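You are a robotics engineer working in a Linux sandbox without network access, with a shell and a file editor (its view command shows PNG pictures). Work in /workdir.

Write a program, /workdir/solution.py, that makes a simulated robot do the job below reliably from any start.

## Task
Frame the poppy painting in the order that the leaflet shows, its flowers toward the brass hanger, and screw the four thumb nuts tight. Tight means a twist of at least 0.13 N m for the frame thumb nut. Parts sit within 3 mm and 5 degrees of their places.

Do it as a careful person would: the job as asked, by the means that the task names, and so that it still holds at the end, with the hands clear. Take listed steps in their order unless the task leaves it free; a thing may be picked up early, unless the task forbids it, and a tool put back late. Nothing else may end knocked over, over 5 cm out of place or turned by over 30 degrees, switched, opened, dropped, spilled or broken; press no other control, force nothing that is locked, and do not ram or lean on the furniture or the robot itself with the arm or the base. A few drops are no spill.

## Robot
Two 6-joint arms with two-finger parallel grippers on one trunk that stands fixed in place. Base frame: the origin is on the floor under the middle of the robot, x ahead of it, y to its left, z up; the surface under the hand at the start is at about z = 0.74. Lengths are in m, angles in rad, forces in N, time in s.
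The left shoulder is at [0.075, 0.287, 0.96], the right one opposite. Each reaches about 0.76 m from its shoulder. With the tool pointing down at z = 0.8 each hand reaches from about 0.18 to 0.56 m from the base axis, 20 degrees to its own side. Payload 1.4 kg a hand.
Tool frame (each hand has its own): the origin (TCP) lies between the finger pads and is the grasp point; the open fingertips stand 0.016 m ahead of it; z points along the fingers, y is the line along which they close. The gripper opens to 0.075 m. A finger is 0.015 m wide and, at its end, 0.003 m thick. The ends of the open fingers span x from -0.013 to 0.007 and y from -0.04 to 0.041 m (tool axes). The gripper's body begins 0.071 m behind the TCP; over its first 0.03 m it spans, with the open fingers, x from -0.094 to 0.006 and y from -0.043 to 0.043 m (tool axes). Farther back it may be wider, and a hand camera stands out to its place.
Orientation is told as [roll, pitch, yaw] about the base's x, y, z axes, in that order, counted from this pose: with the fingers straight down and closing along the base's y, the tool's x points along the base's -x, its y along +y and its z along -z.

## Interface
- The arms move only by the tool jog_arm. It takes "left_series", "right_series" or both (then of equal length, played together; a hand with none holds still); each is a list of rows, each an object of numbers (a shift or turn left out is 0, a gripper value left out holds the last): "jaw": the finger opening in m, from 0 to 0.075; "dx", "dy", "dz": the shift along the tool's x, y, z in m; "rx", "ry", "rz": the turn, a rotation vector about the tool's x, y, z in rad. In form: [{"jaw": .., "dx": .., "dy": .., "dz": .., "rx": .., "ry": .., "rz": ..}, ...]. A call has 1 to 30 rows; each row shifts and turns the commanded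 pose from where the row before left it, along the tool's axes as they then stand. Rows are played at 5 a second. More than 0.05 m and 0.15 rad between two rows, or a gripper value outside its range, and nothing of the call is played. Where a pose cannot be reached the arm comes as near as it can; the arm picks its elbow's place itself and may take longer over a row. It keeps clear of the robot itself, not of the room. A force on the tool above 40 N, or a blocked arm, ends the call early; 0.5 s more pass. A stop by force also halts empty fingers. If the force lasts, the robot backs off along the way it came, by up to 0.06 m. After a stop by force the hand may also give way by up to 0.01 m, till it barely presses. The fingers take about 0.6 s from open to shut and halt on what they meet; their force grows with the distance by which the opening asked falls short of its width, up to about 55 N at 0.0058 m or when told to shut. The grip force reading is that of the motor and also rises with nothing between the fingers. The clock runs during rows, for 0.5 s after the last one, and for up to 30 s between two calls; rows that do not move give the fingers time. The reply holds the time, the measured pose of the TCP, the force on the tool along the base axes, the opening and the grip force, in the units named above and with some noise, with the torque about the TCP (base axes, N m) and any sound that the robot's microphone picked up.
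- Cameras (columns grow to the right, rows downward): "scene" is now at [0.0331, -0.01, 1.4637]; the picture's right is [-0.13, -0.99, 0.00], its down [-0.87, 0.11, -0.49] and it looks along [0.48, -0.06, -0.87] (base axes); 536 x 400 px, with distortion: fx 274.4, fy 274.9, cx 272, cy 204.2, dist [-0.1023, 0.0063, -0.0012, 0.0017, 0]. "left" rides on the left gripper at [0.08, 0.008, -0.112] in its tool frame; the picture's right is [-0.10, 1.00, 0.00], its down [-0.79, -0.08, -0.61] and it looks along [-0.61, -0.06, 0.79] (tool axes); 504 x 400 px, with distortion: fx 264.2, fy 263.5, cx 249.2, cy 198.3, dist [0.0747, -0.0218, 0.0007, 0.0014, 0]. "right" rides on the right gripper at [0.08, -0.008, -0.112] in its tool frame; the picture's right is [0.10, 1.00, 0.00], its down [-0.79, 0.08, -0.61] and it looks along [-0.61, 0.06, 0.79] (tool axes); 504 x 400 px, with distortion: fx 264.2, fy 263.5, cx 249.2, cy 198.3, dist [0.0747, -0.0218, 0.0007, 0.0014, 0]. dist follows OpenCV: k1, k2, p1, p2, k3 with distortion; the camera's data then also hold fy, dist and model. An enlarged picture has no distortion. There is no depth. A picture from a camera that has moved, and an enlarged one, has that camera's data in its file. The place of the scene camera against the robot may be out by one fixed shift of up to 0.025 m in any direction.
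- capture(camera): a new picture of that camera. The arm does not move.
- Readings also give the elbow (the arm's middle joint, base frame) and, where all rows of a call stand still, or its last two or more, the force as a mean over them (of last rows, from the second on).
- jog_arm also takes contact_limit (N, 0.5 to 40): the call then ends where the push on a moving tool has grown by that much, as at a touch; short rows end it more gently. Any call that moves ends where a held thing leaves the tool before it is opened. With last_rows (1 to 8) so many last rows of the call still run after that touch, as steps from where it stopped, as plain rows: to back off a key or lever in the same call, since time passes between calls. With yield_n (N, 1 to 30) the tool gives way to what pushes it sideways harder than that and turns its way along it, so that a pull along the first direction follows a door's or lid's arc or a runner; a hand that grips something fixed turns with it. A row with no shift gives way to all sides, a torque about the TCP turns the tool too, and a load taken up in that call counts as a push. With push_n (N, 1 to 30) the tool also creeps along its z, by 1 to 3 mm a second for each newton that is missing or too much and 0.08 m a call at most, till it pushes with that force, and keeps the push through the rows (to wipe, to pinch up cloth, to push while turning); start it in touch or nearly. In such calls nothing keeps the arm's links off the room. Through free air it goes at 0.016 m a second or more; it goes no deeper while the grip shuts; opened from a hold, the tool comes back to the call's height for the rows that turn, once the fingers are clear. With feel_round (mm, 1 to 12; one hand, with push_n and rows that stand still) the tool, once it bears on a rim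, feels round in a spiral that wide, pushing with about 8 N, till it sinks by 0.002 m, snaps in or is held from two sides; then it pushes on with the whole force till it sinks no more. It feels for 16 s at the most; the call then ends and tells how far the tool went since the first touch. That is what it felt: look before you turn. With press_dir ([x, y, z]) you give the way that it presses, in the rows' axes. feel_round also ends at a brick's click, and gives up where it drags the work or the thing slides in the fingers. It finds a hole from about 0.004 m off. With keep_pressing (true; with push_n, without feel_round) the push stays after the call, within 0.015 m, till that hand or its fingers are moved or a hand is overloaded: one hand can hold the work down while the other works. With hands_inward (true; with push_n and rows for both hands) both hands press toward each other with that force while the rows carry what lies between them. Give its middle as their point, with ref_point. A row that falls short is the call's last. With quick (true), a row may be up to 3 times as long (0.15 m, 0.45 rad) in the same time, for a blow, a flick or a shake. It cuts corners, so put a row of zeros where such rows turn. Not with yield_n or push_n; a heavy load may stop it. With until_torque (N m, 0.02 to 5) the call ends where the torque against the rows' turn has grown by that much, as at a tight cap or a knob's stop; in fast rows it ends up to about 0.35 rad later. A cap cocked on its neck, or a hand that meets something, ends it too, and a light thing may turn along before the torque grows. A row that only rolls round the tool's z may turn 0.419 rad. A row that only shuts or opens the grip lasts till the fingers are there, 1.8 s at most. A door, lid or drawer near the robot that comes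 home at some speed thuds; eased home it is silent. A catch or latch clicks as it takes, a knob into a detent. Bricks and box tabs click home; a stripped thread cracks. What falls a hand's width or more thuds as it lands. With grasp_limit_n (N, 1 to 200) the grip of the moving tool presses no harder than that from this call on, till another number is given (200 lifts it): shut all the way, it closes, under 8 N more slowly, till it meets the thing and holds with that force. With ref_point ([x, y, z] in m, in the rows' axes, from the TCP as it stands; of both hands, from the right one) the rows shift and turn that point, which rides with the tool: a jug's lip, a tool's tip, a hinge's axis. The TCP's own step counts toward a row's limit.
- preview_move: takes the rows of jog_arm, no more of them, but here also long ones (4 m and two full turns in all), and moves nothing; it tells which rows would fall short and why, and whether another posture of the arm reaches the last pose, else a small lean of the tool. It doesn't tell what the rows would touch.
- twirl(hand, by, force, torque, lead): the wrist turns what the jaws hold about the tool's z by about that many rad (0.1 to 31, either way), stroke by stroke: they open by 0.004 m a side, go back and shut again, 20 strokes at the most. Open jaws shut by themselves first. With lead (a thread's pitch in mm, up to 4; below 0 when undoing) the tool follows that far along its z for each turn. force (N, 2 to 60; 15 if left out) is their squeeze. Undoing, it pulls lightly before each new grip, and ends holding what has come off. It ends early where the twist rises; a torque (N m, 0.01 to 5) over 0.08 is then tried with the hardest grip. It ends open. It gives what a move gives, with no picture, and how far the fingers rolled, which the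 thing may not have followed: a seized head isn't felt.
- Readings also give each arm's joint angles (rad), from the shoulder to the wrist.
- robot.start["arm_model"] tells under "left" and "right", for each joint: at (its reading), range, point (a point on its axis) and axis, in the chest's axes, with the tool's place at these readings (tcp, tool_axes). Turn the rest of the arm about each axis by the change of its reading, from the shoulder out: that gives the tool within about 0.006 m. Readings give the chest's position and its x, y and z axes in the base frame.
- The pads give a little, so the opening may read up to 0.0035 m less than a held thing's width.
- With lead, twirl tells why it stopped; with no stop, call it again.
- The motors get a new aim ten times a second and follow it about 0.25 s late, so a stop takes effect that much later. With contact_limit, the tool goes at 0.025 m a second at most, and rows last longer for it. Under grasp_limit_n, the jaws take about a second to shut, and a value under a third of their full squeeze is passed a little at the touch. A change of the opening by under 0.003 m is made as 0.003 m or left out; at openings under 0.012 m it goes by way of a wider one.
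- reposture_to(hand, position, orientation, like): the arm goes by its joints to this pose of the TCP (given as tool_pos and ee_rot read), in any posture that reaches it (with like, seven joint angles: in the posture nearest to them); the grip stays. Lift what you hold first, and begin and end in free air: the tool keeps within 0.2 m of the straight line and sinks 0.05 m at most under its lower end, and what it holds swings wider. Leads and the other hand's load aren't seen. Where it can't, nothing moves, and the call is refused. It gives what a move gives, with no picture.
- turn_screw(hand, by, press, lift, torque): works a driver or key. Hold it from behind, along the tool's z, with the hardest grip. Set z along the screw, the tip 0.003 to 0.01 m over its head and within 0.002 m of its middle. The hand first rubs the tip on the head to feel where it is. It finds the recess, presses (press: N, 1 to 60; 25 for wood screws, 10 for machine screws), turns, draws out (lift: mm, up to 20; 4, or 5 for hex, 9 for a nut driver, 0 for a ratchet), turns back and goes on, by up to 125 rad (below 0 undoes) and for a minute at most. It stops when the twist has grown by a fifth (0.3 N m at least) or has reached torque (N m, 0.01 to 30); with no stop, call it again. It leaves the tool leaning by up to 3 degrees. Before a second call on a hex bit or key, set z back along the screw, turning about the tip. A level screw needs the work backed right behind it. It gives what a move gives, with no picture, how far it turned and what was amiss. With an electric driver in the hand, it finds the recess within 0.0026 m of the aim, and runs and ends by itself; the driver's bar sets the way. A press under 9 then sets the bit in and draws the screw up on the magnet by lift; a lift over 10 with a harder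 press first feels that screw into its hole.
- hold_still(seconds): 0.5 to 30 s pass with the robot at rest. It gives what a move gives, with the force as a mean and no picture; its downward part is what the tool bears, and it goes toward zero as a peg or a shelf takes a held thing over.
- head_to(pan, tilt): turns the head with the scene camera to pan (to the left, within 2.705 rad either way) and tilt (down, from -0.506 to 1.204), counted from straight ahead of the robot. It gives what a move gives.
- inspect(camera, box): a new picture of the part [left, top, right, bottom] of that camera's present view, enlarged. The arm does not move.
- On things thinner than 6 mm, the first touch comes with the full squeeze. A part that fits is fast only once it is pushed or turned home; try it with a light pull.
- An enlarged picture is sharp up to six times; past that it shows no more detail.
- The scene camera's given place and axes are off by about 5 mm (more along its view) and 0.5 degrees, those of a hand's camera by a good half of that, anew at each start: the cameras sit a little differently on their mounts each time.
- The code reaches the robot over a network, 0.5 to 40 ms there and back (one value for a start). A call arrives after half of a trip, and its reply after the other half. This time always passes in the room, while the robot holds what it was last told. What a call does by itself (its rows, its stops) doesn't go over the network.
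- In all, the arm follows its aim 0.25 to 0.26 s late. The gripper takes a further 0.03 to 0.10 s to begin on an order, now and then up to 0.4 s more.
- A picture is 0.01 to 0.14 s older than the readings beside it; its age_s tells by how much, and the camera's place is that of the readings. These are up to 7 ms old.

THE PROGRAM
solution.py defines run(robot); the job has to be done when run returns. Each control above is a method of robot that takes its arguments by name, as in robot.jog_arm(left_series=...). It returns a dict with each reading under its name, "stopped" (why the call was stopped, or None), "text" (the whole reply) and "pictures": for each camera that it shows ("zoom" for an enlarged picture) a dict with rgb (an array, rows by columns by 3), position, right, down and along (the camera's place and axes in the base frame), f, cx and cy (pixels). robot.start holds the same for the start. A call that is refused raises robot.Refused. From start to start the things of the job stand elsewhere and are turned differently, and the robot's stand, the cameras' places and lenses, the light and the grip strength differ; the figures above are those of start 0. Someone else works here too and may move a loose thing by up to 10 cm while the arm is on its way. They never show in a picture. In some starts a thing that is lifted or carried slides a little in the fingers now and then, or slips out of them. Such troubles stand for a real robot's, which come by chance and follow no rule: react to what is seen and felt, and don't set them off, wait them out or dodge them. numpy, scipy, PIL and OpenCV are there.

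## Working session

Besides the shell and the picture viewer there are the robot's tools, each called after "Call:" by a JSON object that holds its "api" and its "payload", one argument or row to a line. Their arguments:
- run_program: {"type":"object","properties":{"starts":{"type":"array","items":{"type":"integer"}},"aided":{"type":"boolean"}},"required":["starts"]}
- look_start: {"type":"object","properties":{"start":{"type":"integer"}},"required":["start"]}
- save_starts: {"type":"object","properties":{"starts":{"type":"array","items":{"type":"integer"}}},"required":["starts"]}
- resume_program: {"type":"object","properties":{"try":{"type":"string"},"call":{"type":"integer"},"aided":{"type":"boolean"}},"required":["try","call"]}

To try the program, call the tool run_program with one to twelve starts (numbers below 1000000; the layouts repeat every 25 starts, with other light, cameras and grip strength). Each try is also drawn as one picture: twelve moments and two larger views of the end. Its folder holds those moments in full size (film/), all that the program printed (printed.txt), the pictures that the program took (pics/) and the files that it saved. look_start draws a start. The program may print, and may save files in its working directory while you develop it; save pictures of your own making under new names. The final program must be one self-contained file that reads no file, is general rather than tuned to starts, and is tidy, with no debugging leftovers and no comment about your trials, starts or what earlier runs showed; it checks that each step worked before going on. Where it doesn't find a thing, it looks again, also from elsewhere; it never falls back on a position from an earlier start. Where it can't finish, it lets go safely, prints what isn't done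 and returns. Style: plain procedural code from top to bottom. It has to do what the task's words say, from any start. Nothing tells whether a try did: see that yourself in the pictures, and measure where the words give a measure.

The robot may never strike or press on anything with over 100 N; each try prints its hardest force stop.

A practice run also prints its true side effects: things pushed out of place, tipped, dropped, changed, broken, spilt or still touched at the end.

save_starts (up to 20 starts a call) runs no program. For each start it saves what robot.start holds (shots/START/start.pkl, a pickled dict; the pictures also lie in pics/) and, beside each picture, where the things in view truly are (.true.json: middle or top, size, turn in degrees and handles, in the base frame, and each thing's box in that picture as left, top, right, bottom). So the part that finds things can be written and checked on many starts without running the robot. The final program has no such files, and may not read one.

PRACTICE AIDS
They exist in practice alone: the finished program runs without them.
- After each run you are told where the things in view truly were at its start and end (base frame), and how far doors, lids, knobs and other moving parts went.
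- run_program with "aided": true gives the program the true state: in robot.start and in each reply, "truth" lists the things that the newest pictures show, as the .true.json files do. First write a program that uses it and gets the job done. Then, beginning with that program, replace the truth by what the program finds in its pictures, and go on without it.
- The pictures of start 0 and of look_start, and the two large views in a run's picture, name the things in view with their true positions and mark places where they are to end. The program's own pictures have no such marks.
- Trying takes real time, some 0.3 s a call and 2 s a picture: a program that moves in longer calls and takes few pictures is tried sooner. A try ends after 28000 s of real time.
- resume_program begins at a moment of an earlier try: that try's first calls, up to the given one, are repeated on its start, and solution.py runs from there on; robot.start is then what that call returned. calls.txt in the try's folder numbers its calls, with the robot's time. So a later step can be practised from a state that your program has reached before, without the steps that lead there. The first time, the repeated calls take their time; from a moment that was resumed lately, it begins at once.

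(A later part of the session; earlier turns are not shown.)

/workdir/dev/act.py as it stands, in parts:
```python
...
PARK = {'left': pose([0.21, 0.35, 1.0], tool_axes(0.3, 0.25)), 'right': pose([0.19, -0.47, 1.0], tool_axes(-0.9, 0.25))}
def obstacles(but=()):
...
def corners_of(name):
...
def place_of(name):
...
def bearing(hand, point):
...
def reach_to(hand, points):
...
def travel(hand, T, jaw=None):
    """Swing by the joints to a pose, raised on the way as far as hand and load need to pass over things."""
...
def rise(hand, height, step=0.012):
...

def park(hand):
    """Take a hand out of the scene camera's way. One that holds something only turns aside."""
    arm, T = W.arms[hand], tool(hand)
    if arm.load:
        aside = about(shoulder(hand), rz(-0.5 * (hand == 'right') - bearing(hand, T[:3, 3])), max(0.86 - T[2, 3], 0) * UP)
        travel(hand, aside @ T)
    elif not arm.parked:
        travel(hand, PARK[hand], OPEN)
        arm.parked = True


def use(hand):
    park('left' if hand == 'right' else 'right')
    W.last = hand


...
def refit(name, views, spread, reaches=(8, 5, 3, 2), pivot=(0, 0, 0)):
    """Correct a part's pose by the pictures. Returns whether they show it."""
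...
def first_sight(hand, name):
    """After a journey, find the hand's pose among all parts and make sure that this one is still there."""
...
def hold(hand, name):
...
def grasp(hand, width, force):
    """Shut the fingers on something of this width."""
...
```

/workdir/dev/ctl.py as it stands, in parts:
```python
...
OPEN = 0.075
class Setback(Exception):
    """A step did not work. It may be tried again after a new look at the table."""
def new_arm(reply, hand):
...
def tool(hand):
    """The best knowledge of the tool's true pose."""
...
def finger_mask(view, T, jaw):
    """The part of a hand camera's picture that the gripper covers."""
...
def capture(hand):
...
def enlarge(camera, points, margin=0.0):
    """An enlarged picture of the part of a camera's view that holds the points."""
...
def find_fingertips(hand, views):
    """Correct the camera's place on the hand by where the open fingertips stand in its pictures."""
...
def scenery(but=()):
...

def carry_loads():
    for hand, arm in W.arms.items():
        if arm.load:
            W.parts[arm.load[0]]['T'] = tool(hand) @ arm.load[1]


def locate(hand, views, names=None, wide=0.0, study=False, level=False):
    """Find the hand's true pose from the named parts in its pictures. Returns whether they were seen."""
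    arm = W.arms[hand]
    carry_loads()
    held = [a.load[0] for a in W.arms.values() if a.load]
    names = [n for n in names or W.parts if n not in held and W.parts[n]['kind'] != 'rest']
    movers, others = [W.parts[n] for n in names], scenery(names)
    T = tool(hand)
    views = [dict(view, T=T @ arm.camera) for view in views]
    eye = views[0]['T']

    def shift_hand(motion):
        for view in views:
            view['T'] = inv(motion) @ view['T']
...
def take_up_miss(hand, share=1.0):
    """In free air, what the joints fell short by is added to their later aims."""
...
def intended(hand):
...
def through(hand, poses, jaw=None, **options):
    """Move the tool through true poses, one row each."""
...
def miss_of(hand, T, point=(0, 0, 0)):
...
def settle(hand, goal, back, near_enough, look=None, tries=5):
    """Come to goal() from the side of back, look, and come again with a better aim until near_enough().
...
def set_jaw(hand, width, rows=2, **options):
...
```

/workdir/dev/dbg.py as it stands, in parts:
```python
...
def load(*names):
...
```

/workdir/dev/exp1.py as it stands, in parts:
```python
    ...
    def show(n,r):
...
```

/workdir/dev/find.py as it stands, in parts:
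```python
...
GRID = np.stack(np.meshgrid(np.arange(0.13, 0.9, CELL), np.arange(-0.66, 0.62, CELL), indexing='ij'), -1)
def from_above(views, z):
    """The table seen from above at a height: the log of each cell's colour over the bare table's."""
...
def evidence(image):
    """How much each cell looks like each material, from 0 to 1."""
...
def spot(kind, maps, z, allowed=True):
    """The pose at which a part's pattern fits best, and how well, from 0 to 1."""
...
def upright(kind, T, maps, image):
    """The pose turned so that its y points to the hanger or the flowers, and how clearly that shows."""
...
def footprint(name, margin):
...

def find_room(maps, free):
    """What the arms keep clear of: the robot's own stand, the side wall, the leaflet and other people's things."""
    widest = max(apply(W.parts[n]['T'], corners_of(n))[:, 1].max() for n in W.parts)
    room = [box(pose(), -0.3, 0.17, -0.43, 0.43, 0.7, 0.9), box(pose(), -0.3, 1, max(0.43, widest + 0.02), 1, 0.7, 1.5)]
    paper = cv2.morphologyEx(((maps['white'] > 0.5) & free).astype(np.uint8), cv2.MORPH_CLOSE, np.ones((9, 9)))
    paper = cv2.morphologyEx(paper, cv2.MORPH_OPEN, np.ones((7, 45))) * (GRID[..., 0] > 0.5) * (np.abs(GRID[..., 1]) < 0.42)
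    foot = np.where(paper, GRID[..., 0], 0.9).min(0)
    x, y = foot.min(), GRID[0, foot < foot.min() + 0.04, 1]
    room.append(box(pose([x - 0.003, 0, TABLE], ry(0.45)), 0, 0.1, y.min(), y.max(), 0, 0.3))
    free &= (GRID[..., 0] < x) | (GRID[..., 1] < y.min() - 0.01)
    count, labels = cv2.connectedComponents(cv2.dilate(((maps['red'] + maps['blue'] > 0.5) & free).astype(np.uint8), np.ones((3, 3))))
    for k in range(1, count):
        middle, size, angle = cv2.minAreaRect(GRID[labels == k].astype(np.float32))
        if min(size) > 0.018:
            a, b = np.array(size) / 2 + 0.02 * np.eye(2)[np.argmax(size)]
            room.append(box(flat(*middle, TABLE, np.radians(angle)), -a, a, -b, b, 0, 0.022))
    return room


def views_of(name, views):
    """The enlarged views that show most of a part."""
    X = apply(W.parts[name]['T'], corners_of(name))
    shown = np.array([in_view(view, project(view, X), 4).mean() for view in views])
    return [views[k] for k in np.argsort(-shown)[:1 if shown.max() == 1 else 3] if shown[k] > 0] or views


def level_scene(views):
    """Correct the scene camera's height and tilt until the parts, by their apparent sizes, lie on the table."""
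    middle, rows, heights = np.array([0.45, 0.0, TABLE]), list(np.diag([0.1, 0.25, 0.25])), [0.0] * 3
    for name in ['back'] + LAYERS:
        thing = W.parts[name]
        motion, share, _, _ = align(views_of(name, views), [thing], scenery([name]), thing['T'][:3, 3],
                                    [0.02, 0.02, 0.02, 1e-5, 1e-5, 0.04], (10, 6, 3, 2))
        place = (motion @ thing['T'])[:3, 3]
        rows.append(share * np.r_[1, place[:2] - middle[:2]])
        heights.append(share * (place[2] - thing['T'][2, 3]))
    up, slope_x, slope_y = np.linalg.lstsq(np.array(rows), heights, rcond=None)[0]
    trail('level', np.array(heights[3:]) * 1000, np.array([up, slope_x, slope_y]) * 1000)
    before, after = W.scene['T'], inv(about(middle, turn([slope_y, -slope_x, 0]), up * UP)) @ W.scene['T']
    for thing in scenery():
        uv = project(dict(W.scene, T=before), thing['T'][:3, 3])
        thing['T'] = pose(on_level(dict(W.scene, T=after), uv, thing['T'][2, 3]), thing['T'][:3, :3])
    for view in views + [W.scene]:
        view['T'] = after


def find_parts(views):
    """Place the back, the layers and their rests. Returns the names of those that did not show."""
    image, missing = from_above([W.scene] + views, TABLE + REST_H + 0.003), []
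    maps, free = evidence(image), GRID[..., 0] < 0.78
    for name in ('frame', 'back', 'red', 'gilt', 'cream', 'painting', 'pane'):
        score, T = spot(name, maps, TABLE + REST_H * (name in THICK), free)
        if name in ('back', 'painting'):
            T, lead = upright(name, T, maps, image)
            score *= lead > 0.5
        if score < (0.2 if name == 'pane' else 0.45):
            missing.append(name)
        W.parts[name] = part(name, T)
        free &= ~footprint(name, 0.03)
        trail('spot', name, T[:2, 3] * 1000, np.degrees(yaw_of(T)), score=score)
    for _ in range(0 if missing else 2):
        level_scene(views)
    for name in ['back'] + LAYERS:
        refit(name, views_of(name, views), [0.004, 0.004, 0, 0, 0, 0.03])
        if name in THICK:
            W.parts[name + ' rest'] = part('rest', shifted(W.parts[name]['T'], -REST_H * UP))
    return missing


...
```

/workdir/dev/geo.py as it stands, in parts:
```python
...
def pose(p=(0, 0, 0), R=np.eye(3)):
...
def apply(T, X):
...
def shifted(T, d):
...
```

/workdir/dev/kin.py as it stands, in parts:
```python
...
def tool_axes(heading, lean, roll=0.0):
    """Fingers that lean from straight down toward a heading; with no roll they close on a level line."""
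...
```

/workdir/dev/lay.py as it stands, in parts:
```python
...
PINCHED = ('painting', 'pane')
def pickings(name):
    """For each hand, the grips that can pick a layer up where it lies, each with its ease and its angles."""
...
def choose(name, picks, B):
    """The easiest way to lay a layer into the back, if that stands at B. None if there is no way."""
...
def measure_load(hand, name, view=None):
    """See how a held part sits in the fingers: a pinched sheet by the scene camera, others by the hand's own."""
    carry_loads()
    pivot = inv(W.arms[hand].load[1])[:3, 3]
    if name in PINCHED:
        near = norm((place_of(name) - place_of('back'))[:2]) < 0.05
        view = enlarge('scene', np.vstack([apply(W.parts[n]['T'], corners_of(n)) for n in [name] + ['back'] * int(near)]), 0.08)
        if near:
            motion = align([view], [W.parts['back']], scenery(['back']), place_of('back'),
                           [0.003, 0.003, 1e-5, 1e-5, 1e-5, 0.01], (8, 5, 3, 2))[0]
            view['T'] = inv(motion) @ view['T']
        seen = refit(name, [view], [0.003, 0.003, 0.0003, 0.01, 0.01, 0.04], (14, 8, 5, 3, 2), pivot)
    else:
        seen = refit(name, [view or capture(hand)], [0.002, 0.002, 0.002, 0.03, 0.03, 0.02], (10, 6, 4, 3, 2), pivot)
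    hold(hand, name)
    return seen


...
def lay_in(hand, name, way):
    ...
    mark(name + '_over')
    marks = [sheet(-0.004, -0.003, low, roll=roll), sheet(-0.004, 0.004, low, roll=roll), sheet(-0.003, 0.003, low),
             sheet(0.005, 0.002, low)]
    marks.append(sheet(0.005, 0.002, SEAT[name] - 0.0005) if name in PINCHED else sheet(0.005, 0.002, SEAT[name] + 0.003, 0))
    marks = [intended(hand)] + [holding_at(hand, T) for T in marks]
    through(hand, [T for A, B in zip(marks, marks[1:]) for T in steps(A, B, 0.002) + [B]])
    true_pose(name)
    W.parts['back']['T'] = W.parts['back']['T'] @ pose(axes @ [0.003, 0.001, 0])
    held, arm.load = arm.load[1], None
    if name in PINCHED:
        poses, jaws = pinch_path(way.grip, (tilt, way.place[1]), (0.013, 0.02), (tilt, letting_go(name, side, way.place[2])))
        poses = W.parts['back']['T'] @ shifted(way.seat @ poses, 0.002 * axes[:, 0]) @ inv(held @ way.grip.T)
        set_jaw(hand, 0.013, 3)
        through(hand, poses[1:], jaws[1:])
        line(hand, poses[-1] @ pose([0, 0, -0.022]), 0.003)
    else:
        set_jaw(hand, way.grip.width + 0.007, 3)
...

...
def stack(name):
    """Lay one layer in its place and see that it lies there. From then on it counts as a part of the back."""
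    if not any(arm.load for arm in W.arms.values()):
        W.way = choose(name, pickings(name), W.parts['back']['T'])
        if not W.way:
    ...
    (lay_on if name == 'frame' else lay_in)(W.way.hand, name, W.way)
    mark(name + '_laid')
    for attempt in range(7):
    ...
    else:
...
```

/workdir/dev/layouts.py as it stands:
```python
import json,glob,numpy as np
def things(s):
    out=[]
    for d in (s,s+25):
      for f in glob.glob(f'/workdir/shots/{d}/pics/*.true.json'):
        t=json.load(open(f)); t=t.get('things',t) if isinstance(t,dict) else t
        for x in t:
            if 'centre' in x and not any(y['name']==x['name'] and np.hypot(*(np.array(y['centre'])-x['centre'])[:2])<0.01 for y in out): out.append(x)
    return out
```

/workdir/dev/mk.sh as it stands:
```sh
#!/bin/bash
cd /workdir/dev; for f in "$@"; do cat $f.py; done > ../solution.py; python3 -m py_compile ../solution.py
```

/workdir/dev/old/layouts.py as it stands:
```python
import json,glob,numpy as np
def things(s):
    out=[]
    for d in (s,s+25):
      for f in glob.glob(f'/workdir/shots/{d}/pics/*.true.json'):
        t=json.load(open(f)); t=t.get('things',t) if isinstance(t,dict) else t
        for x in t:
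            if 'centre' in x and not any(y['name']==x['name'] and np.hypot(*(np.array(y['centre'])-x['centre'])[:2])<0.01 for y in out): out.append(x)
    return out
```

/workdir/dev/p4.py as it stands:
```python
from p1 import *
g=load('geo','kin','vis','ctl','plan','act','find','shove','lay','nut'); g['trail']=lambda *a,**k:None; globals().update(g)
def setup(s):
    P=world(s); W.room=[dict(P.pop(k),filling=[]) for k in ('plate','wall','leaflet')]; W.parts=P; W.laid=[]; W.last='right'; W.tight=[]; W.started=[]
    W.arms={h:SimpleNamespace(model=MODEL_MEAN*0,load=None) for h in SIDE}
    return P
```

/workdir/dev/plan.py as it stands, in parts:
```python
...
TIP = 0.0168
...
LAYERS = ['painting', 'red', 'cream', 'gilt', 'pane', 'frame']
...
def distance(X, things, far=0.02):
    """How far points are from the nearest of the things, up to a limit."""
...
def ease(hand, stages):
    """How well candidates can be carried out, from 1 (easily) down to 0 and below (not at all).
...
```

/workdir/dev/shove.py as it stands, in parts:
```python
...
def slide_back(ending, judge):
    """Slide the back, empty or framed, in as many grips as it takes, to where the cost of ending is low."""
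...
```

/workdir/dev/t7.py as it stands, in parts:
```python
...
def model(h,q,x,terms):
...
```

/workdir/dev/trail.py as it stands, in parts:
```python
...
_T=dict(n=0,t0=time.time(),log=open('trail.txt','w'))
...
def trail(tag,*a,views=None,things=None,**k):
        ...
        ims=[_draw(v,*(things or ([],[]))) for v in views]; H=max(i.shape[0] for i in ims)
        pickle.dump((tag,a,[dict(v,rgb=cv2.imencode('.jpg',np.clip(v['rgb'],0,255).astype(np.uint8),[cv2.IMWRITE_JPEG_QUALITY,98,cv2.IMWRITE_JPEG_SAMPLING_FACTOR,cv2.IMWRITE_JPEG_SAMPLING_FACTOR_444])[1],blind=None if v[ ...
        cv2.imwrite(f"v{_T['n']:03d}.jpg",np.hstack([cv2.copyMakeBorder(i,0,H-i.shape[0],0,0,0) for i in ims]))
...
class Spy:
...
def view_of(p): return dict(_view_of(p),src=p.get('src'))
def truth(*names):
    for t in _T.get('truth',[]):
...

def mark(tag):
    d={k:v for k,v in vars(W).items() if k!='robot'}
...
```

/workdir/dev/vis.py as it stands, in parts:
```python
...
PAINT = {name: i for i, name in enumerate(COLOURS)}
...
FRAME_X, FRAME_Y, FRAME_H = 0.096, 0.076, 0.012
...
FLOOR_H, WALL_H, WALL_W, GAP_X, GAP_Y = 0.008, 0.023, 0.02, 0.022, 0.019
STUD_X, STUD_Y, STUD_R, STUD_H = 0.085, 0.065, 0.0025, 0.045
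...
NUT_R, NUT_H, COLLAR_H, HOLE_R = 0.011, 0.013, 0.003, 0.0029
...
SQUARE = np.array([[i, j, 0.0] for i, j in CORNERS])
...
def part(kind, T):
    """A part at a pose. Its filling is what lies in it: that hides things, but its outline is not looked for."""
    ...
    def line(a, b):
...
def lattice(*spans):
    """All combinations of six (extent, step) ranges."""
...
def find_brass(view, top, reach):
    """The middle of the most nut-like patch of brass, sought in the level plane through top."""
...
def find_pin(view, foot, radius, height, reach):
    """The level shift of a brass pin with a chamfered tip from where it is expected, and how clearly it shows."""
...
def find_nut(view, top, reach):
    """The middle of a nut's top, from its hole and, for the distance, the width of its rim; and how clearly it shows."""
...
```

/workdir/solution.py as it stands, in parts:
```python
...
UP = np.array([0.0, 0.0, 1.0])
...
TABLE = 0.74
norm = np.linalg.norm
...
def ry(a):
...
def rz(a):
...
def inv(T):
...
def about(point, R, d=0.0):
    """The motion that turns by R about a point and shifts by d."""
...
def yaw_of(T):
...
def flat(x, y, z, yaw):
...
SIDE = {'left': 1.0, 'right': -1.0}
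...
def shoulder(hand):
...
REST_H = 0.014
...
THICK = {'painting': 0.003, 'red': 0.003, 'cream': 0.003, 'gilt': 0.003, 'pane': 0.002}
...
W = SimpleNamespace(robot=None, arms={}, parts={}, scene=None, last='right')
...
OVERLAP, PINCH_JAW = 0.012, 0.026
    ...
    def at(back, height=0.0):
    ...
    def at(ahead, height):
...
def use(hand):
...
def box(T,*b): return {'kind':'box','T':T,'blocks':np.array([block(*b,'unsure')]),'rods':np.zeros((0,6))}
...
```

```bash
cd /workdir/dev && cp nut.py old/nut_v1.py && cat p1.py | head -50; cat > nut.py <<'E'


# ---------------------------------------------------------------- the nuts

NUT_JAW, NUT_LEAN = 0.04, 0.26
FRAME_TOP = WALL_H + FRAME_H
HEADINGS = np.radians(np.arange(-150, 151, 5))
LEANS = (NUT_LEAN, 0.38, 0.5, 0.62, 0.74, 0.82, 0.9)
PITCH, FREE_TURNS, MOST_TURNS = 0.0008, 5.2, 12
TIGHT = 0.21


def nut_grips(foot, headings, lean, low=0.003):
    """Tool poses round a nut, with the fingertips low over its foot."""
    R = tool_axes(headings, lean)
    middle = np.array([-0.001, 0, TIP - (0.009 - low - 0.006 * np.sin(lean)) / np.cos(lean)])
    return pose(foot + 0.009 * UP - R @ middle, R)


def stud(k, height=FRAME_TOP):
    return apply(W.parts['back']['T'], SQUARE[k] * [STUD_X, STUD_Y, 0] + height * UP)


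def nut_pick(hand, foot, things, leans=LEANS):
    """The ease, heading and lean of the best way to straddle a nut. Small leans come first."""
    headings, best = bearing(hand, foot) + HEADINGS, (0.0, 0.0, 0.0)
    for lean in leans:
        low = nut_grips(foot, headings, lean)
        score = ease(hand, [(low, NUT_JAW, things), (shifted(low, 0.06 * UP), NUT_JAW, things)])
        k = (np.minimum(score, 0.7) - 0.1 * np.abs(HEADINGS)).argmax()
        if score[k] > best[0]:
            best = (score[k], headings[k], lean)
        if best[0] > 0.2:
            break
    return best


def widest_stroke(hand, foot, things):
    """The lean, and the first and last heading, of the longest turn that the hand can make round a nut."""
    headings, best = bearing(hand, foot) + HEADINGS, (0.0, 0.0, 0.0)
    for lean in LEANS[:3]:
        able = ease(hand, [(nut_grips(foot, headings, lean), NUT_JAW, things)]) > 0.15
        for first, last in np.flatnonzero(np.diff(np.r_[0, able, 0])).reshape(-1, 2):
            if headings[last - 1] - headings[first] > best[1] - best[2] + 0.3:
                best = (lean, headings[last - 1], headings[first])
    return best


def see_nut(hand, foot, reach):
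    """How far a nut stands from where it is expected, as the hand's camera shows it. None if it does not show."""
    top = foot + NUT_H * UP
    view = enlarge(hand, top + SQUARE * (reach + 0.012))
    near = find_brass(view, top, reach) if reach > 0.01 else top
    seen, clarity = find_nut(view, find_nut(view, near, min(reach, 0.008))[0], 0.004)
    trail('nut seen', (seen - top) * 1000, clarity=clarity, views=[view], things=([part('nut', pose(seen - NUT_H * UP))], []))
    return seen - top if clarity > 0.45 and norm(seen - top) < reach + 0.012 else None


def sight_nut(hand, foot, reach):
    """Make the hand's pose agree with a nut's. From a low angle the nut's top cannot be measured."""
    arm = W.arms[hand]
    ray = foot + NUT_H * UP - (tool(hand) @ arm.camera)[:3, 3]
    shift = see_nut(hand, foot, reach) if -ray[2] > 0.4 * norm(ray) else None
    if shift is not None:
        arm.fix = pose(-shift) @ arm.fix
    return shift is not None


def straddle(hand, foot, heading, lean):
    """Bring the open fingers down on either side of a nut."""
    T = nut_grips(foot, heading, lean)
    use(hand)
    travel(hand, shifted(T, 0.06 * UP), NUT_JAW)
    locate(hand, [capture(hand)], wide=0.06, study=True)
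    if not sight_nut(hand, foot, 0.02):
        raise Setback('a nut is not where it was')
    for height in (0.016, 0.002):
        line(hand, shifted(T, height * UP), 0.007)
        take_up_miss(hand, 0.8)
        sight_nut(hand, foot, 0.008)
    line(hand, T, 0.003)
    trail('straddle', miss_of(hand, T) * 1000)


def lift_nut(hand, name, heading, lean):
    arm = W.arms[hand]
    straddle(hand, place_of(name), heading, lean)
    grasp(hand, 2 * NUT_R, 25)
    held = inv(tool(hand)) @ W.parts[name]['T']
    arm.load = (name, shifted(held, [0, -held[1, 3], 0]))
    rise(hand, 0.05)


def fetch(hand, name, heading, lean):
    """Bring a nut that can only be reached with a low hand to a free place nearer by."""
    things = obstacles([name])
    places = place_of(name) + lattice((0.35, 0.0125), (0.25, 0.0125), (0, 1))
    places = places[(np.abs(reach_to(hand, places) - 0.44) < 0.08) & (distance(places + 0.005 * UP, things, 0.04) > 0.035)]
    headings = np.array([bearing(hand, place) for place in places])
    score = ease(hand, [(nut_grips(places, headings, angle), NUT_JAW, things) for angle in (lean, NUT_LEAN)])
    k = (np.minimum(score, 0.6) - norm(places - place_of(name), axis=1)).argmax()
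    trail('FETCH', name, lean, places[k] * 1000, score[k])
    if score[k] <= 0:
        raise Setback('there is no room to put a nut down')
    lift_nut(hand, name, heading, lean)
    T = nut_grips(places[k], headings[k], lean)
    travel(hand, shifted(T, 0.04 * UP))
    locate(hand, [capture(hand)], wide=0.04)
    line(hand, shifted(T, -0.005 * UP), 0.005)
    W.arms[hand].load = None
    set_jaw(hand, NUT_JAW, 3)
    W.parts[name]['T'] = pose(places[k])
    rise(hand, 0.06)


def take_nut(hand):
    """Pick up the loose nut that is easiest to get at."""
    for _ in range(2):
        picks = {name: nut_pick(hand, place_of(name), obstacles([name])) for name in W.parts if W.parts[name]['kind'] == 'nut'}
        names = [name for name in picks if picks[name][0] > 0]
        if not names:
            raise Setback('no loose nut is within reach')
        name = min(names, key=lambda name: picks[name][2] + reach_to(hand, place_of(name)))
        trail('NUT', name, place_of(name) * 1000, picks[name])
        if picks[name][2] == NUT_LEAN:
            return lift_nut(hand, name, *picks[name][1:])
        fetch(hand, name, *picks[name][1:])
    raise Setback('a nut could not be brought near enough')


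def measure_nut(hand):
    """See how the held nut sits in the fingers."""
    name = W.arms[hand].load[0]
    shift = see_nut(hand, place_of(name), 0.008)
    if shift is not None:
        W.parts[name]['T'] = pose(place_of(name) + shift)
        hold(hand, name)


def put_nut(hand, k):
    """Touch the frame with the held nut to learn its height, then slip it over a stud and let go."""
    arm = W.arms[hand]
    name, heading = arm.load[0], nut_pick(hand, stud(k, STUD_H), obstacles(arm.load[:1]), [NUT_LEAN])[1]
    R, ahead = tool_axes(heading, NUT_LEAN), rz(heading)[:, 0]
    beside = W.parts['back']['T'][:3, :3] @ (SQUARE[k] * [-0.03, -0.003, 0])

    def over(height, aside):
        return pose(stud(k, height) + aside - R @ arm.load[1][:3, 3], R)

    def foot():
        """The height of the nut's foot. Under pressure the links take up a sixth of what the readings fall short."""
        return place_of(name)[2] - TABLE + (tool(hand)[2, 3] - intended(hand)[2, 3]) / 6

    def sight_stud():
        view = enlarge(hand, stud(k) + SQUARE * 0.03)
        shift, score = find_pin(view, stud(k), STUD_R, STUD_H - FRAME_TOP, 0.009)
        trail('pin', shift * 1000, score=score, views=[view], things=([dict(W.parts['back'], T=shifted(W.parts['back']['T'], shift))], []))
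        if score > 0.4:
            arm.fix = pose(-shift) @ arm.fix

    travel(hand, over(STUD_H + 0.025, beside))
    first_sight(hand, 'back')
    measure_nut(hand)
    line(hand, over(FRAME_TOP + 0.012, beside), 0.008)
    take_up_miss(hand)
    line(hand, over(FRAME_TOP - 0.007, beside), 0.003)
    trail('touch', (foot() - FRAME_TOP) * 1000, (tool(hand)[2, 3] - intended(hand)[2, 3]) * 1000)
    arm.fix = pose((FRAME_TOP - foot()) * UP) @ arm.fix
    line(hand, over(STUD_H + 0.015, beside), 0.008)
    for along in (0, 0.0012, -0.0012, 0, 0.0024, -0.0024, 0.0006, -0.0006, 0.0018, -0.0018):
        def goal():
            return over(STUD_H + 0.013, along * ahead)

        measure_nut(hand)
        settle(hand, goal, 0.014 * UP, lambda: norm(miss_of(hand, goal(), arm.load[1][:3, 3])[:2]) < 0.0006, sight_stud)
        trail('over stud', miss_of(hand, goal(), arm.load[1][:3, 3]) * 1000)
        carry_loads()
        rise(hand, STUD_H - 0.011 - foot(), 0.003)
        trail('ON STUD', along, (foot() - STUD_H) * 1000, (place_of(name) - stud(k, STUD_H)) * 1000)
        true_nut(stud(k), k)
        if foot() < STUD_H - 0.003:
            break
        rise(hand, 0.025, 0.008)
    else:
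        raise Setback('the nut does not go over its stud')
    arm.load = None
    set_jaw(hand, NUT_JAW, 3)
    del W.parts[name]
    W.turned[k] = 0.0
    rod = [*(SQUARE[k, :2] * [STUD_X, STUD_Y]), NUT_R, FRAME_TOP + COLLAR_H, FRAME_TOP + NUT_H, PAINT['brass']]
    W.parts['back']['rods'] = np.vstack([W.parts['back']['rods'], rod])
    rise(hand, 0.03)


def screw(hand, k):
    """Run a nut down in light strokes. Then turn it with the hardest grip, bit by bit, until the wrist feels it tight."""
    arm = W.arms[hand]
    lean, first, last = widest_stroke(hand, stud(k), obstacles(['back']))
    trail('SCREW', k, lean, first, last)
    if first - last < 1.0:
        raise Setback('there is no room to turn a nut')
    marks, shifts = np.linspace(last, first, 4), np.zeros((4, 3))

    def foot():
        return stud(k) + UP * max(0.005 - PITCH * W.turned[k] / (2 * np.pi), 0)

    def sweep(start, end, step, jaw=None, lower=0.0):
        headings = np.linspace(start, end, int(abs(end - start) / step) + 2)[1:]
        feet = foot() - lower * UP + np.column_stack([np.interp(headings, marks, shift) for shift in shifts.T])
        return through(hand, nut_grips(feet, headings, lean), jaw, quick=step > 0.12)

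    def look(i):
        shift = see_nut(hand, foot() + shifts[i], 0.008)
        return np.zeros(3) if shift is None else shift

    straddle(hand, foot(), marks[1], lean)
    for i, j in ((1, 0), (0, 2), (2, 3)):
        sweep(marks[i], marks[j], 0.3)
        shifts[j] += look(j)
    trail('shifts', shifts.ravel() * 1000)
    now, free, rise_in_twist = first, [0.08], 0.0
    while rise_in_twist < TIGHT:
        if W.turned[k] > MOST_TURNS * 2 * np.pi:
            raise Setback('a nut does not get tight')
        if now < first:
            sweep(now, first, 0.36, NUT_JAW)
            shifts += look(3)
        hard = W.turned[k] > FREE_TURNS * 2 * np.pi - 0.5
        grasp(hand, 2 * NUT_R, 200 if hard else 8)
        now, stop = first, None
        while now > last + 0.05 and rise_in_twist < TIGHT and not stop:
            step = np.clip((TIGHT + 0.05 - rise_in_twist) / 0.75, 0.06, 0.3) if hard else 2 * np.pi
            step = min(step, now - last)
            stop = sweep(now, now - step, 0.1 if hard else 0.3, lower=0.002 * (W.turned[k] == 0))
            now, W.turned[k] = now - step, W.turned[k] + step
            rise_in_twist = (arm.twist - np.clip(np.median(free), 0.05, 0.12)) * hard
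            free.append(arm.twist)
            trail('TURN', k, '%.2f' % (W.turned[k] / 2 / np.pi), now, twist=arm.twist, rise=rise_in_twist, jaw=arm.jaw)
        set_jaw(hand, NUT_JAW, 2)
        true_nut(stud(k), k)
    W.tight.append(k)
    rise(hand, 0.05)
    first_sight(hand, 'back')


def fasten(hand):
    """Put a nut on one more stud and screw it tight. If no bare stud is near enough, slide the frame first."""
    def bare():
        return [k for k in range(4) if k not in W.tight]

    def stroke(k, B):
        foot = apply(B, SQUARE[k] * [STUD_X, STUD_Y, 0] + FRAME_TOP * UP)
        _, first, last = widest_stroke(hand, foot, obstacles(['back']))
        return (first - last) * (nut_pick(hand, foot + 0.01 * UP, obstacles(['back']), [NUT_LEAN])[0] > 0.15)

    def ending(poses):
        studs = poses[..., None, :3, 3] + (SQUARE[bare()] * [STUD_X, STUD_Y, 0]) @ np.swapaxes(poses[..., :3, :3], -1, -2)
        far = np.maximum(reach_to(hand, studs) - 0.5, 0)
        return 20 * far.min(-1) + np.minimum(6 * far, 0.25 + far).sum(-1)

    started = [k for k in bare() if k in W.turned]
    if not started and not W.arms[hand].load and max(stroke(k, W.parts['back']['T']) for k in bare()) < 2.4:
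        slide_back(ending, lambda B: 0.05 * sum(4 - stroke(k, B) for k in bare()))
    k = max(started or bare(), key=lambda k: stroke(k, W.parts['back']['T']))
    if not started:
        if not W.arms[hand].load:
            take_nut(hand)
        mark(f'nut{len(W.tight)}_held')
        put_nut(hand, k)
        mark(f'nut{len(W.tight)}_on')
    screw(hand, k)
    mark(f'nut{len(W.tight) - 1}_tight')
E
cat > p11.py <<'E'
from p4 import *
for s in map(int,sys.argv[1:]):
    P=setup(s); out=[]
    for n in LAYERS: del P[n]
    for n in [n for n in P if P[n]['kind']=='nut']:
        sc,hd,ln=nut_pick('right',place_of(n),obstacles([n]))
        out.append('%.3f: %.2f hd %5.2f l %.2f'%(reach_to('right',place_of(n)),sc,hd-bearing('right',place_of(n)),ln))
    print(s,' | '.join(out))
E
python3 p11.py $(seq 0 24)
```

```text
from dbg import *
from layouts import things
import time
g=load('geo','kin','vis','plan'); globals().update(g)
KIND={'frame back':'back','poppy painting':'painting','red window mount':'red','cream window mount':'cream','gilt slip':'gilt','acrylic pane':'pane','walnut frame':'frame','frame thumb nut':'nut'}
def box(T,*b): return {'kind':'box','T':T,'blocks':np.array([block(*b,'unsure')]),'rods':np.zeros((0,6))}
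def world(s):
    P={};k=0
    for t in things(s):
        if t['name'] in KIND:
            kind=name=KIND[t['name']]; T=flat(t['centre'][0],t['centre'][1],0.754 if kind in THICK else 0.74,np.radians(t['yaw']))
            if kind=='back': T=T@pose([0,-0.012,0])
            if kind=='nut': name=f'nut{k}'; k+=1
            P[name]=part(kind,T)
            if kind in THICK: P[name+' rest']=part('rest',shifted(T,[0,0,-0.014]))
    ymax=max(0.43,max(apply(P[n]['T'],[[i*a,j*b,0] for i,j in CORNERS])[:,1].max() for n,a,b in (('frame',.096,.076),('pane',.075,.055)))+0.02)
    P['plate']=box(pose(),-0.3,0.163,-0.43,0.43,0.7,0.90); P['wall']=box(pose(),-0.3,1,ymax,1,0.7,1.5)
    x=np.mean([P[n]['T'][0,3] for n in ('back','frame','painting')])+0.16
    P['leaflet']=box(pose([x,0,0.74],ry(0.45)),0,0.1,-0.25,0.21,0,0.3)
    return P
def options(P,kind,B,gone=()):
    th=[t for n,t in P.items() if n!=kind and n not in gone]
    th2=[t for n,t in P.items() if n not in (kind,'back') and n not in gone]+[part('back',B)]
    out={}
    for h in SIDE:
        best=-9
        if kind in ('painting','pane'):
            G=pinch_grips(kind); a=pinch_picks(h,kind,G,P[kind]['T'],th)[0]
        else:
            G=border_grips(kind); a=border_picks(h,G,P[kind]['T'],th)
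        ok=[x for x,v in zip(G,a) if v>0]
        for flip in ((0,) if kind=='painting' else (0,np.pi)) if ok else ():
            seat=B@flat(0,0,SEAT[kind],flip)
            b=pinch_places(h,kind,ok,seat,th2)[0] if kind in ('painting','pane') else border_picks(h,ok,shifted(seat,0.003*UP),th2)
            best=max(best,np.minimum(a[a>0],b).max())
        out[h]=(a.max(),best)
    return out
if __name__=='__main__':
  for s in range(25):
    t0=time.time(); P=world(s); line=f'{s:2d} '
    for i,kind in enumerate(LAYERS):
        o=options(P,kind,P['back']['T'],LAYERS[:i])
        line+=f"{kind[:5]} "+' '.join(f"{h[0]}{max(a,-.9):4.1f}/{max(b,-.9):4.1f}" if a>0 else f'{h[0]}    -    ' for h,(a,b) in o.items())+' | '
    print(line,f'{time.time()-t0:.0f}')
0 0.584: 0.84 hd  0.00 l 0.50 | 0.593: 1.00 hd -0.17 l 0.62 | 0.537: 0.21 hd  0.00 l 0.26 | 0.658: 0.29 hd  0.00 l 0.74
1 0.322: 1.00 hd  0.00 l 0.26 | 0.287: 1.00 hd  0.00 l 0.26 | 0.479: 1.00 hd  0.00 l 0.26 | 0.492: 1.00 hd  0.00 l 0.26
2 0.516: 1.00 hd  0.00 l 0.26 | 0.160: 0.53 hd -1.57 l 0.26 | 0.540: 1.00 hd  0.00 l 0.38 | 0.439: 1.00 hd  0.00 l 0.26
3 0.425: 1.00 hd  0.00 l 0.26 | 0.490: 1.00 hd  0.00 l 0.26 | 0.578: 1.00 hd  0.00 l 0.50 | 0.274: 1.00 hd  0.00 l 0.26
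4 0.278: 1.00 hd  0.00 l 0.26 | 0.581: 0.98 hd  0.00 l 0.50 | 0.507: 1.00 hd  0.00 l 0.26 | 0.621: 0.59 hd  0.00 l 0.62
5 0.598: 0.29 hd  0.00 l 0.50 | 0.555: 0.75 hd  0.00 l 0.38 | 0.433: 1.00 hd  0.00 l 0.26 | 0.467: 1.00 hd  0.00 l 0.26
6 0.620: 0.65 hd  0.00 l 0.62 | 0.427: 1.00 hd  0.00 l 0.26 | 0.430: 1.00 hd  0.00 l 0.26 | 0.474: 1.00 hd  0.00 l 0.26
7 0.687: 0.58 hd  0.00 l 0.90 | 0.258: 1.00 hd  0.00 l 0.26 | 0.513: 1.00 hd  0.00 l 0.26 | 0.465: 1.00 hd  0.00 l 0.26
8 0.649: 0.66 hd  0.00 l 0.74 | 0.388: 1.00 hd  0.00 l 0.26 | 0.424: 1.00 hd  0.00 l 0.26 | 0.490: 1.00 hd  0.00 l 0.26
9 0.505: 1.00 hd  0.00 l 0.26 | 0.483: 1.00 hd  0.00 l 0.26 | 0.531: 0.47 hd  0.00 l 0.26 | 0.286: 1.00 hd  0.00 l 0.26
10 0.511: 1.00 hd  0.00 l 0.26 | 0.401: 1.00 hd  0.00 l 0.26 | 0.463: 1.00 hd  0.00 l 0.26 | 0.613: 0.92 hd  0.00 l 0.62
11 0.442: 1.00 hd  0.00 l 0.26 | 0.476: 1.00 hd  0.00 l 0.26 | 0.524: 0.75 hd  0.00 l 0.26 | 0.688: 0.54 hd  0.00 l 0.90
12 0.331: 1.00 hd  0.00 l 0.26 | 0.485: 1.00 hd  0.00 l 0.26 | 0.604: 1.00 hd  0.00 l 0.62 | 0.672: 0.00 hd -0.07 l 0.00
13 0.330: 1.00 hd  0.00 l 0.26 | 0.505: 1.00 hd  0.00 l 0.26 | 0.583: 0.90 hd  0.00 l 0.50 | 0.618: 0.71 hd  0.09 l 0.62
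14 0.248: 1.00 hd  0.35 l 0.26 | 0.214: 1.00 hd -0.70 l 0.26 | 0.510: 1.00 hd  0.00 l 0.26 | 0.643: 0.90 hd  0.00 l 0.74
15 0.485: 1.00 hd  0.00 l 0.26 | 0.437: 1.00 hd  0.00 l 0.26 | 0.426: 1.00 hd  0.00 l 0.26 | 0.512: 1.00 hd  0.00 l 0.26
16 0.376: 1.00 hd  0.00 l 0.26 | 0.353: 1.00 hd  0.00 l 0.26 | 0.464: 1.00 hd  0.00 l 0.26 | 0.424: 1.00 hd  0.00 l 0.26
17 0.577: 1.00 hd  0.00 l 0.50 | 0.280: 1.00 hd  0.17 l 0.26 | 0.350: 1.00 hd  0.00 l 0.26 | 0.596: 0.36 hd  0.00 l 0.50
18 0.388: 1.00 hd  0.00 l 0.26 | 0.452: 1.00 hd  0.00 l 0.26 | 0.559: 0.59 hd  0.00 l 0.38 | 0.510: 1.00 hd  0.00 l 0.26
19 0.235: 0.71 hd  0.35 l 0.26 | 0.707: 0.00 hd -0.01 l 0.00 | 0.516: 1.00 hd  0.00 l 0.26 | 0.364: 1.00 hd  0.00 l 0.26
20 0.441: 1.00 hd  0.00 l 0.26 | 0.479: 1.00 hd  0.00 l 0.26 | 0.468: 1.00 hd  0.00 l 0.26 | 0.542: 1.00 hd  0.00 l 0.38
21 0.380: 1.00 hd  0.00 l 0.26 | 0.568: 1.00 hd  0.00 l 0.50 | 0.593: 0.96 hd  0.61 l 0.82 | 0.300: 1.00 hd  0.00 l 0.26
22 0.380: 1.00 hd  0.00 l 0.26 | 0.411: 1.00 hd  0.00 l 0.26 | 0.464: 1.00 hd  0.00 l 0.26 | 0.383: 1.00 hd  0.00 l 0.26
23 0.422: 1.00 hd  0.00 l 0.26 | 0.367: 1.00 hd  0.00 l 0.26 | 0.516: 1.00 hd  0.00 l 0.26 | 0.550: 0.96 hd  0.00 l 0.38
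24 0.527: 0.64 hd  0.00 l 0.26 | 0.475: 1.00 hd  0.00 l 0.26 | 0.645: 0.81 hd  0.00 l 0.74 | 0.393: 1.00 hd  0.00 l 0.26
```

```bash
cd /workdir/dev && cp find.py old/find_v1.py && python3 - <<'E'
s=open('find.py').read()
a=s.index("def find_room(maps, free):"); b=s.index("def views_of(")
s=s[:a]+'''STAND = box(pose(), -0.3, 0.165, -0.43, 0.43, 0.7, 0.9)


def find_room(maps, free):
    """What the arms keep clear of: the robot's own stand, the side wall, the leaflet and other people's things."""
    widest = max(apply(W.parts[n]['T'], corners_of(n))[:, 1].max() for n in W.parts)
    room = W.room[:3]
    if len(room) < 3:
        paper = cv2.morphologyEx(((maps['white'] > 0.5) & free).astype(np.uint8), cv2.MORPH_CLOSE, np.ones((9, 9)))
        paper = cv2.morphologyEx(paper, cv2.MORPH_OPEN, np.ones((7, 45)))
        foot = np.where(paper * (GRID[..., 0] > 0.5) * (np.abs(GRID[..., 1]) < 0.42), GRID[..., 0], 0.9).min(0)
        x, y = foot.min(), GRID[0, foot < foot.min() + 0.04, 1]
        room = [STAND, box(pose(), -0.3, 1, max(0.43, widest + 0.02), 1, 0.7, 1.5),
                box(pose([x - 0.003, 0, TABLE], ry(0.45)), 0, 0.1, y.min() - 0.01, y.max() + 0.01, 0, 0.3)]
    free &= (GRID[..., 0] < room[2]['T'][0, 3]) | (GRID[..., 1] < room[2]['blocks'][0, 1])
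    bright = cv2.dilate(((maps['red'] + maps['blue'] > 0.5) & free).astype(np.uint8), np.ones((3, 3)))
    count, labels = cv2.connectedComponents(bright)
    for k in range(1, count):
        middle, size, angle = cv2.minAreaRect(GRID[labels == k].astype(np.float32))
        if min(size) > 0.018:
            a, b = np.array(size) / 2 + 0.02 * np.eye(2)[np.argmax(size)]
            room.append(box(flat(*middle, TABLE, np.radians(angle)), -a, a, -b, b, 0, 0.022))
    return room


'''+s[b:]
s=s.replace("""    for view in views + [W.scene]:
        view['T'] = after
""","""    for view in views + [W.scene]:
        view['T'] = after
    W.scene_fix = W.scene_fix @ inv(before) @ after
""")
a=s.index("def find_parts(views):")
s=s[:a]+'''def held():
    return [arm.load[0] for arm in W.arms.values() if arm.load]


def on_back(name):
    return norm((place_of(name) - place_of('back'))[:2]) < 0.06


def find_parts(views):
    """Place the back and the layers that wait on the table. Returns the names of those that did not show."""
    image, missing = from_above([W.scene] + views, TABLE + REST_H + 0.003), []
    maps, free = evidence(image), GRID[..., 0] < 0.78
    names = [n for n in ('frame', 'back', 'red', 'gilt', 'cream', 'painting', 'pane') if n not in W.laid + held()
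             and not (n in W.parts and n != 'back' and on_back(n))]
    for name in names:
        framed = name == 'back' and 'frame' not in names + held()
        score, T = spot('frame' if framed else name, maps, TABLE + REST_H * (name in THICK), free)
        if name in ('back', 'painting'):
            T, lead = upright(name, T, maps, image)
            score *= lead > 0.5
        trail('spot', name, T[:2, 3] * 1000, np.degrees(yaw_of(T)), score=score)
        if score > (0.2 if name == 'pane' else 0.45):
            W.parts.setdefault(name, part(name, T))['T'] = T
            free &= ~footprint(name, 0.03)
        else:
            missing.append(name)
    if not (missing or 'pane rest' in W.parts):
        level_scene(views)
        level_scene(views)
    for name in names:
        if name not in missing:
            refit(name, views_of(name, views), [0.004, 0.004, 0, 0, 0, 0.03])
        if name in THICK and not missing:
            W.parts.setdefault(name + ' rest', part('rest', shifted(W.parts[name]['T'], -REST_H * UP)))
    return missing


def find_nuts(views):
    """Place the loose nuts, and what else stands about. Returns the names of the nuts that did not show."""
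    for name in [n for n in W.parts if W.parts[n]['kind'] == 'nut' and n not in held()]:
        del W.parts[name]
    maps = evidence(from_above([W.scene] + views, TABLE + 0.009))
    free = ~np.any([footprint(n, 0.008) for n in W.parts if W.parts[n]['kind'] != 'rest'], 0)
    W.room = find_room(maps, free)
    names = [f'nut {k}' for k in range(4) if f'nut {k}' not in W.laid + held()]
    for name in names:
        score, T = spot('nut', maps, TABLE, free)
        trail('spot nut', T[:2, 3] * 1000, score=score)
        if score > 0.4:
            W.parts[name] = part('nut', T)
            free &= ~footprint(name, 0.008)
            refit(name, views_of(name, views), [0.003, 0.003, 0, 0, 0, 0], (5, 3, 2))
    return [name for name in names if name not in W.parts]


def survey():
    """Find everything in the scene camera's pictures. If something does not show, look from elsewhere."""
    for aside, pan, tilt in ((0, -0.1, 1.04), (0.12, -0.3, 1.15), (-0.35, 0.1, 0.95), (0, -0.1, 1.04)):
        for hand in SIDE:
            park(hand, aside)
        W.robot.head_to(pan=pan, tilt=tilt)
        W.scene = view_of(W.robot.capture(camera='scene')['pictures']['scene'])
        W.scene['T'] = W.scene['T'] @ W.scene_fix
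        views = [enlarge('scene', [x, y, TABLE + 0.01] + SQUARE * [0.18, 0.19, 0])
                 for x in (0.34, 0.66) for y in (0.29, -0.08, -0.45)]
        missing = find_parts(views) or find_nuts(views)
        trail('SURVEY', missing, views=[W.scene], things=(scenery(), []))
        if not missing:
            return
    raise Setback('cannot find the ' + ', the '.join(missing))
'''
open('find.py','w').write(s)

s=open('act.py').read()
a=s.index("def park(hand):"); b=s.index("def use(hand):")
s=s[:a]+'''def park(hand, aside=0.0):
    """Take a hand out of the scene camera's way. One that holds something only turns aside."""
    arm, T = W.arms[hand], tool(hand)
    if arm.load:
        angle = (0.45 if hand == 'left' else -0.6) * abs(aside) - 0.6 * (hand == 'right') - bearing(hand, T[:3, 3])
        travel(hand, about(shoulder(hand), rz(angle), max(0.86 - T[2, 3], 0) * UP) @ T)
    elif aside or not arm.parked:
        travel(hand, about(shoulder(hand), rz(SIDE[hand] * aside)) @ PARK[hand], OPEN)
        arm.parked = not aside


'''+s[b:]
open('act.py','w').write(s)
s=open('nut.py').read()
s=s.replace("    del W.parts[name]\n    W.turned[k] = 0.0\n","    del W.parts[name]\n    W.laid.append(name)\n    W.turned[k] = 0.0\n")
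open('nut.py','w').write(s)
s=open('lay.py').read()
s=s.replace("""        near = norm((place_of(name) - place_of('back'))[:2]) < 0.05
""","""        near = on_back(name)
""")
a=s.index("    if not any(arm.load for arm in W.arms.values()):\n        W.way"); b=s.index("    mark(name + '_laid')")
s=s[:a]+'''    if not (held() or on_back(name)):
        W.way = choose(name, pickings(name), W.parts['back']['T'])
        if not W.way:
            raise Setback(f'no hand can bring the {name} to the back')
        trail('WAY', name, W.way.hand, W.way.score, W.way.grip.side, np.degrees(W.way.pick + W.way.place), W.way.grip.cost)
        (take_by_pinch if name in PINCHED else take_by_border)(W.way.hand, name, W.way)
    if held():
        (lay_on if name == 'frame' else lay_in)(W.way.hand, name, W.way)
'''+s[b:]
s=s.replace("held, arm.load = arm.load[1], None","load, arm.load = arm.load[1], None").replace("inv(held @ way.grip.T)","inv(load @ way.grip.T)")
open('lay.py','w').write(s)
s=open('nut.py').read()
s=s.replace("""    held = inv(tool(hand)) @ W.parts[name]['T']
    arm.load = (name, shifted(held, [0, -held[1, 3], 0]))""","""    load = inv(tool(hand)) @ W.parts[name]['T']
    arm.load = (name, shifted(load, [0, -load[1, 3], 0]))""")
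open('nut.py','w').write(s)
s=open('ctl.py').read()
s=s.replace("""    held = [a.load[0] for a in W.arms.values() if a.load]
    names = [n for n in names or W.parts if n not in held and W.parts[n]['kind'] != 'rest']""","""    names = [n for n in names or W.parts if n not in held() and W.parts[n]['kind'] != 'rest']""")
s=s.replace("""def carry_loads():""","""def held():
    return [arm.load[0] for arm in W.arms.values() if arm.load]


def carry_loads():""")
open('ctl.py','w').write(s)
s=open('find.py').read()
s=s.replace("""def held():
    return [arm.load[0] for arm in W.arms.values() if arm.load]


""","")
open('find.py','w').write(s)
E
cat > main.py <<'E'


# ---------------------------------------------------------------- the job

LOOKOUTS = np.array([(0.40, 0.2, 0, 0.2, 0), (0.42, 0.08, -0.9, 0.55, 0), (0.34, 0.12, 0.2, 0.1, -0.9),
                     (0.48, 0.2, 0.1, 0.6, 0.6)])


def calibrate(hand):
    """Learn where an arm truly is from four looks at the table."""
    arm, s, looks = W.arms[hand], SIDE[hand], []
    use(hand)
    for x, y, heading, lean, roll in LOOKOUTS + [0, 0, 0, 0.1, 0] * np.array(W.setbacks % 3):
        travel(hand, pose([x, s * y, 0.9], tool_axes(s * heading, lean, s * roll)), OPEN)
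        set_jaw(hand, OPEN, 1)
        looks.append((capture(hand), arm.q.copy(), arm.slack))
    find_fingertips(hand, [look[0] for look in looks])
    blind = finger_mask(dict(arm.whole, T=arm.camera), np.eye(4), arm.jaw)
    for view, arm.q, arm.slack in looks:
        arm.fix = np.eye(4)
        locate(hand, [dict(view, blind=blind)], wide=0.09 if arm.notes else 0.16, study=True)
    trail('MODEL', hand, len(arm.notes), np.degrees(arm.model[:6]), arm.model[6:] * 1000)
    if len(arm.notes) < 2:
        raise Setback(f'the {hand} camera does not find the parts')


def back_off(hand):
    """Open an empty hand a little and take it up, away from whatever it touches."""
    arm = W.arms[hand]
    if arm.load and arm.load[0] == 'back':
        arm.load = None
    if not arm.load and tool(hand)[2, 3] < 0.84:
        set_jaw(hand, min(max(arm.jaw + 0.012, PINCH_JAW), OPEN), 3)
        line(hand, intended(hand) @ pose([0, 0, -0.025]), 0.005)
    if tool(hand)[2, 3] < 0.84:
        rise(hand, 0.85 - tool(hand)[2, 3])


def insist(step, *arguments):
    """Carry out a step. After a setback, look at the table anew and try again."""
    for attempt in range(5):
        try:
            if attempt:
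                for hand in SIDE:
                    back_off(hand)
            if attempt and step is not survey:
                survey()
            return step(*arguments)
        except (Setback, W.robot.Refused) as trouble:
            print('Setback:', trouble)
            trail('SETBACK', trouble)
            mark(f'setback{W.setbacks}')
            W.setbacks += 1
    raise Setback('five tries in a row have failed')


def give_up(hand):
    """Put what a hand holds back where it was taken, and clear the hand."""
    arm = W.arms[hand]
    try:
        back_off(hand)
        if arm.load:
            travel(hand, shifted(arm.taken, 0.04 * UP))
            line(hand, arm.taken, 0.005)
            arm.load = None
            back_off(hand)
        park(hand)
    except (Setback, W.robot.Refused) as trouble:
        print('Setback:', trouble)


def work():
    for name in LAYERS:
        if name not in W.laid:
            insist(stack, name)
    while len(W.tight) < 4:
        insist(fasten, 'right')
    for hand in SIDE:
        park(hand)


def run(robot):
    robot = Spy(robot)
    vars(W).update(robot=robot, arms={hand: new_arm(robot.start, hand) for hand in SIDE}, parts={}, room=[STAND],
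                   scene_fix=np.eye(4), last='right', laid=[], turned={}, tight=[], setbacks=0)
    try:
        insist(survey)
        for hand in SIDE:
            insist(calibrate, hand)
        mark('ready')
        insist(place_back)
        mark('placed')
        work()
        print('The painting is framed and the four nuts are tight.')
    except Setback as trouble:
        for hand in SIDE:
            give_up(hand)
        print(f'Stopped: {trouble}. Not laid:', ', '.join(n for n in LAYERS if n not in W.laid) or 'nothing',
              f'- nuts not tight: {4 - len(W.tight)}.')
    trail('END', W.laid, W.tight, W.setbacks)
E
python3 - <<'E'
s=open('/workdir/dev/trail.py').read()
a=s.index("def truth(*names):"); b=s.index("def mark(tag):")
s=s[:a]+'''_KIND={'frame back':'back','poppy painting':'painting','red window mount':'red','cream window mount':'cream','gilt slip':'gilt','acrylic pane':'pane','walnut frame':'frame','frame thumb nut':'nut'}
def _truth():
    if W.robot.start.get('truth') is None: return [],None
    tr=W.robot.inspect(camera='scene',box=[0,0,536,400]).get('truth') or []
    b=[t for t in tr if t['name']=='frame back']
    return tr,(flat(*b[0]['centre'][:2],0.74,np.radians(b[0]['yaw']))@pose([0,-0.012,0]) if b else None)
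def true_pose(name):
    tr,B=_truth()
    for t in tr:
        if _KIND.get(t['name'])==name:
            trail('TRUE',name,t['centre'],'yaw',t['yaw'],'tilt',t['tilt'],t['foot_top_z'],'in back',None if B is None else (apply(inv(B),t['centre'])*1000).round(1),'back',None if B is None else ((B[:2,3]*1000).round(),np.degrees(yaw_of(B)).round().item()))
def true_nut(near,k):
    tr,B=_truth(); nuts=[t for t in tr if t['name']=='frame thumb nut']
    if nuts and B is not None:
        S=apply(B,SQUARE[k]*[STUD_X,STUD_Y,0]); t=min(nuts,key=lambda t:norm(np.array(t['centre'][:2])-S[:2]))
        trail('TRUE nut',t['centre'],'yaw',t['yaw'],'tilt',t['tilt'],t['foot_top_z'],'back',(B[:2,3]*1000).round(),np.degrees(yaw_of(B)).round())

'''+s[b:]
s=s.replace("        pickle.dump((tag,a,[","        if not _T.get('lean'): pickle.dump((tag,a,[")
open('/workdir/dev/trail.py','w').write(s)
E
./mk.sh geo kin vis ctl plan act find shove lay nut trail main && python3 -m pyflakes ../solution.py 2>&1 | head; df -h /workdir | tail -1; du -sh /workdir/runs; du -sh /workdir/runs/023_start24/*|sort -h|tail -4
```

```text
python3.13: No module named pyflakes
/dev/vda        252G  3.0G   79G   4% /
1.6G	/workdir/runs
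2.5M	/workdir/runs/023_start24/mark_red_over.pkl
2.5M	/workdir/runs/023_start24/mark_stack.pkl
2.7M	/workdir/runs/023_start24/film
36M	/workdir/runs/023_start24/pics
```

```bash
cd /workdir/dev && python3 - <<'E'
s=open('find.py').read()
s=s.replace("""             and not (n in W.parts and n != 'back' and on_back(n))]""","""             and not (n != 'back' and on_back(n))]""")
s=s.replace("""    return norm((place_of(name) - place_of('back'))[:2]) < 0.06""","""    return {name, 'back'} <= set(W.parts) and norm((place_of(name) - place_of('back'))[:2]) < 0.06""")
open('find.py','w').write(s)
E
cat > chk.py <<'E'
import symtable,builtins,sys,ast
f=sys.argv[1] if len(sys.argv)>1 else '/workdir/solution.py'
src=open(f).read(); top=symtable.symtable(src,f,'exec')
defined={s.get_name() for s in top.get_symbols() if s.is_assigned() or s.is_imported() or s.is_namespace()}|set(dir(builtins))
used=set()
def walk(t):
    for s in t.get_symbols():
        if s.is_referenced() and (s.is_global() or t is top):
            used.add(s.get_name())
            if s.get_name() not in defined: print('undefined',s.get_name(),'in',t.get_name())
    for c in t.get_children(): walk(c)
walk(top)
print('unused',sorted(n for n in defined-used-set(dir(builtins))))
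names=[n.name for n in ast.parse(src).body if isinstance(n,ast.FunctionDef)]
print('dups',{n for n in names if names.count(n)>1})
E
./mk.sh geo kin vis ctl plan act find shove lay nut trail main && python3 chk.py
```

```text
unused ['run', 'rx', 'swing', 'tilt_of', 'unmark', 'wrap']
dups {'view_of'}
```

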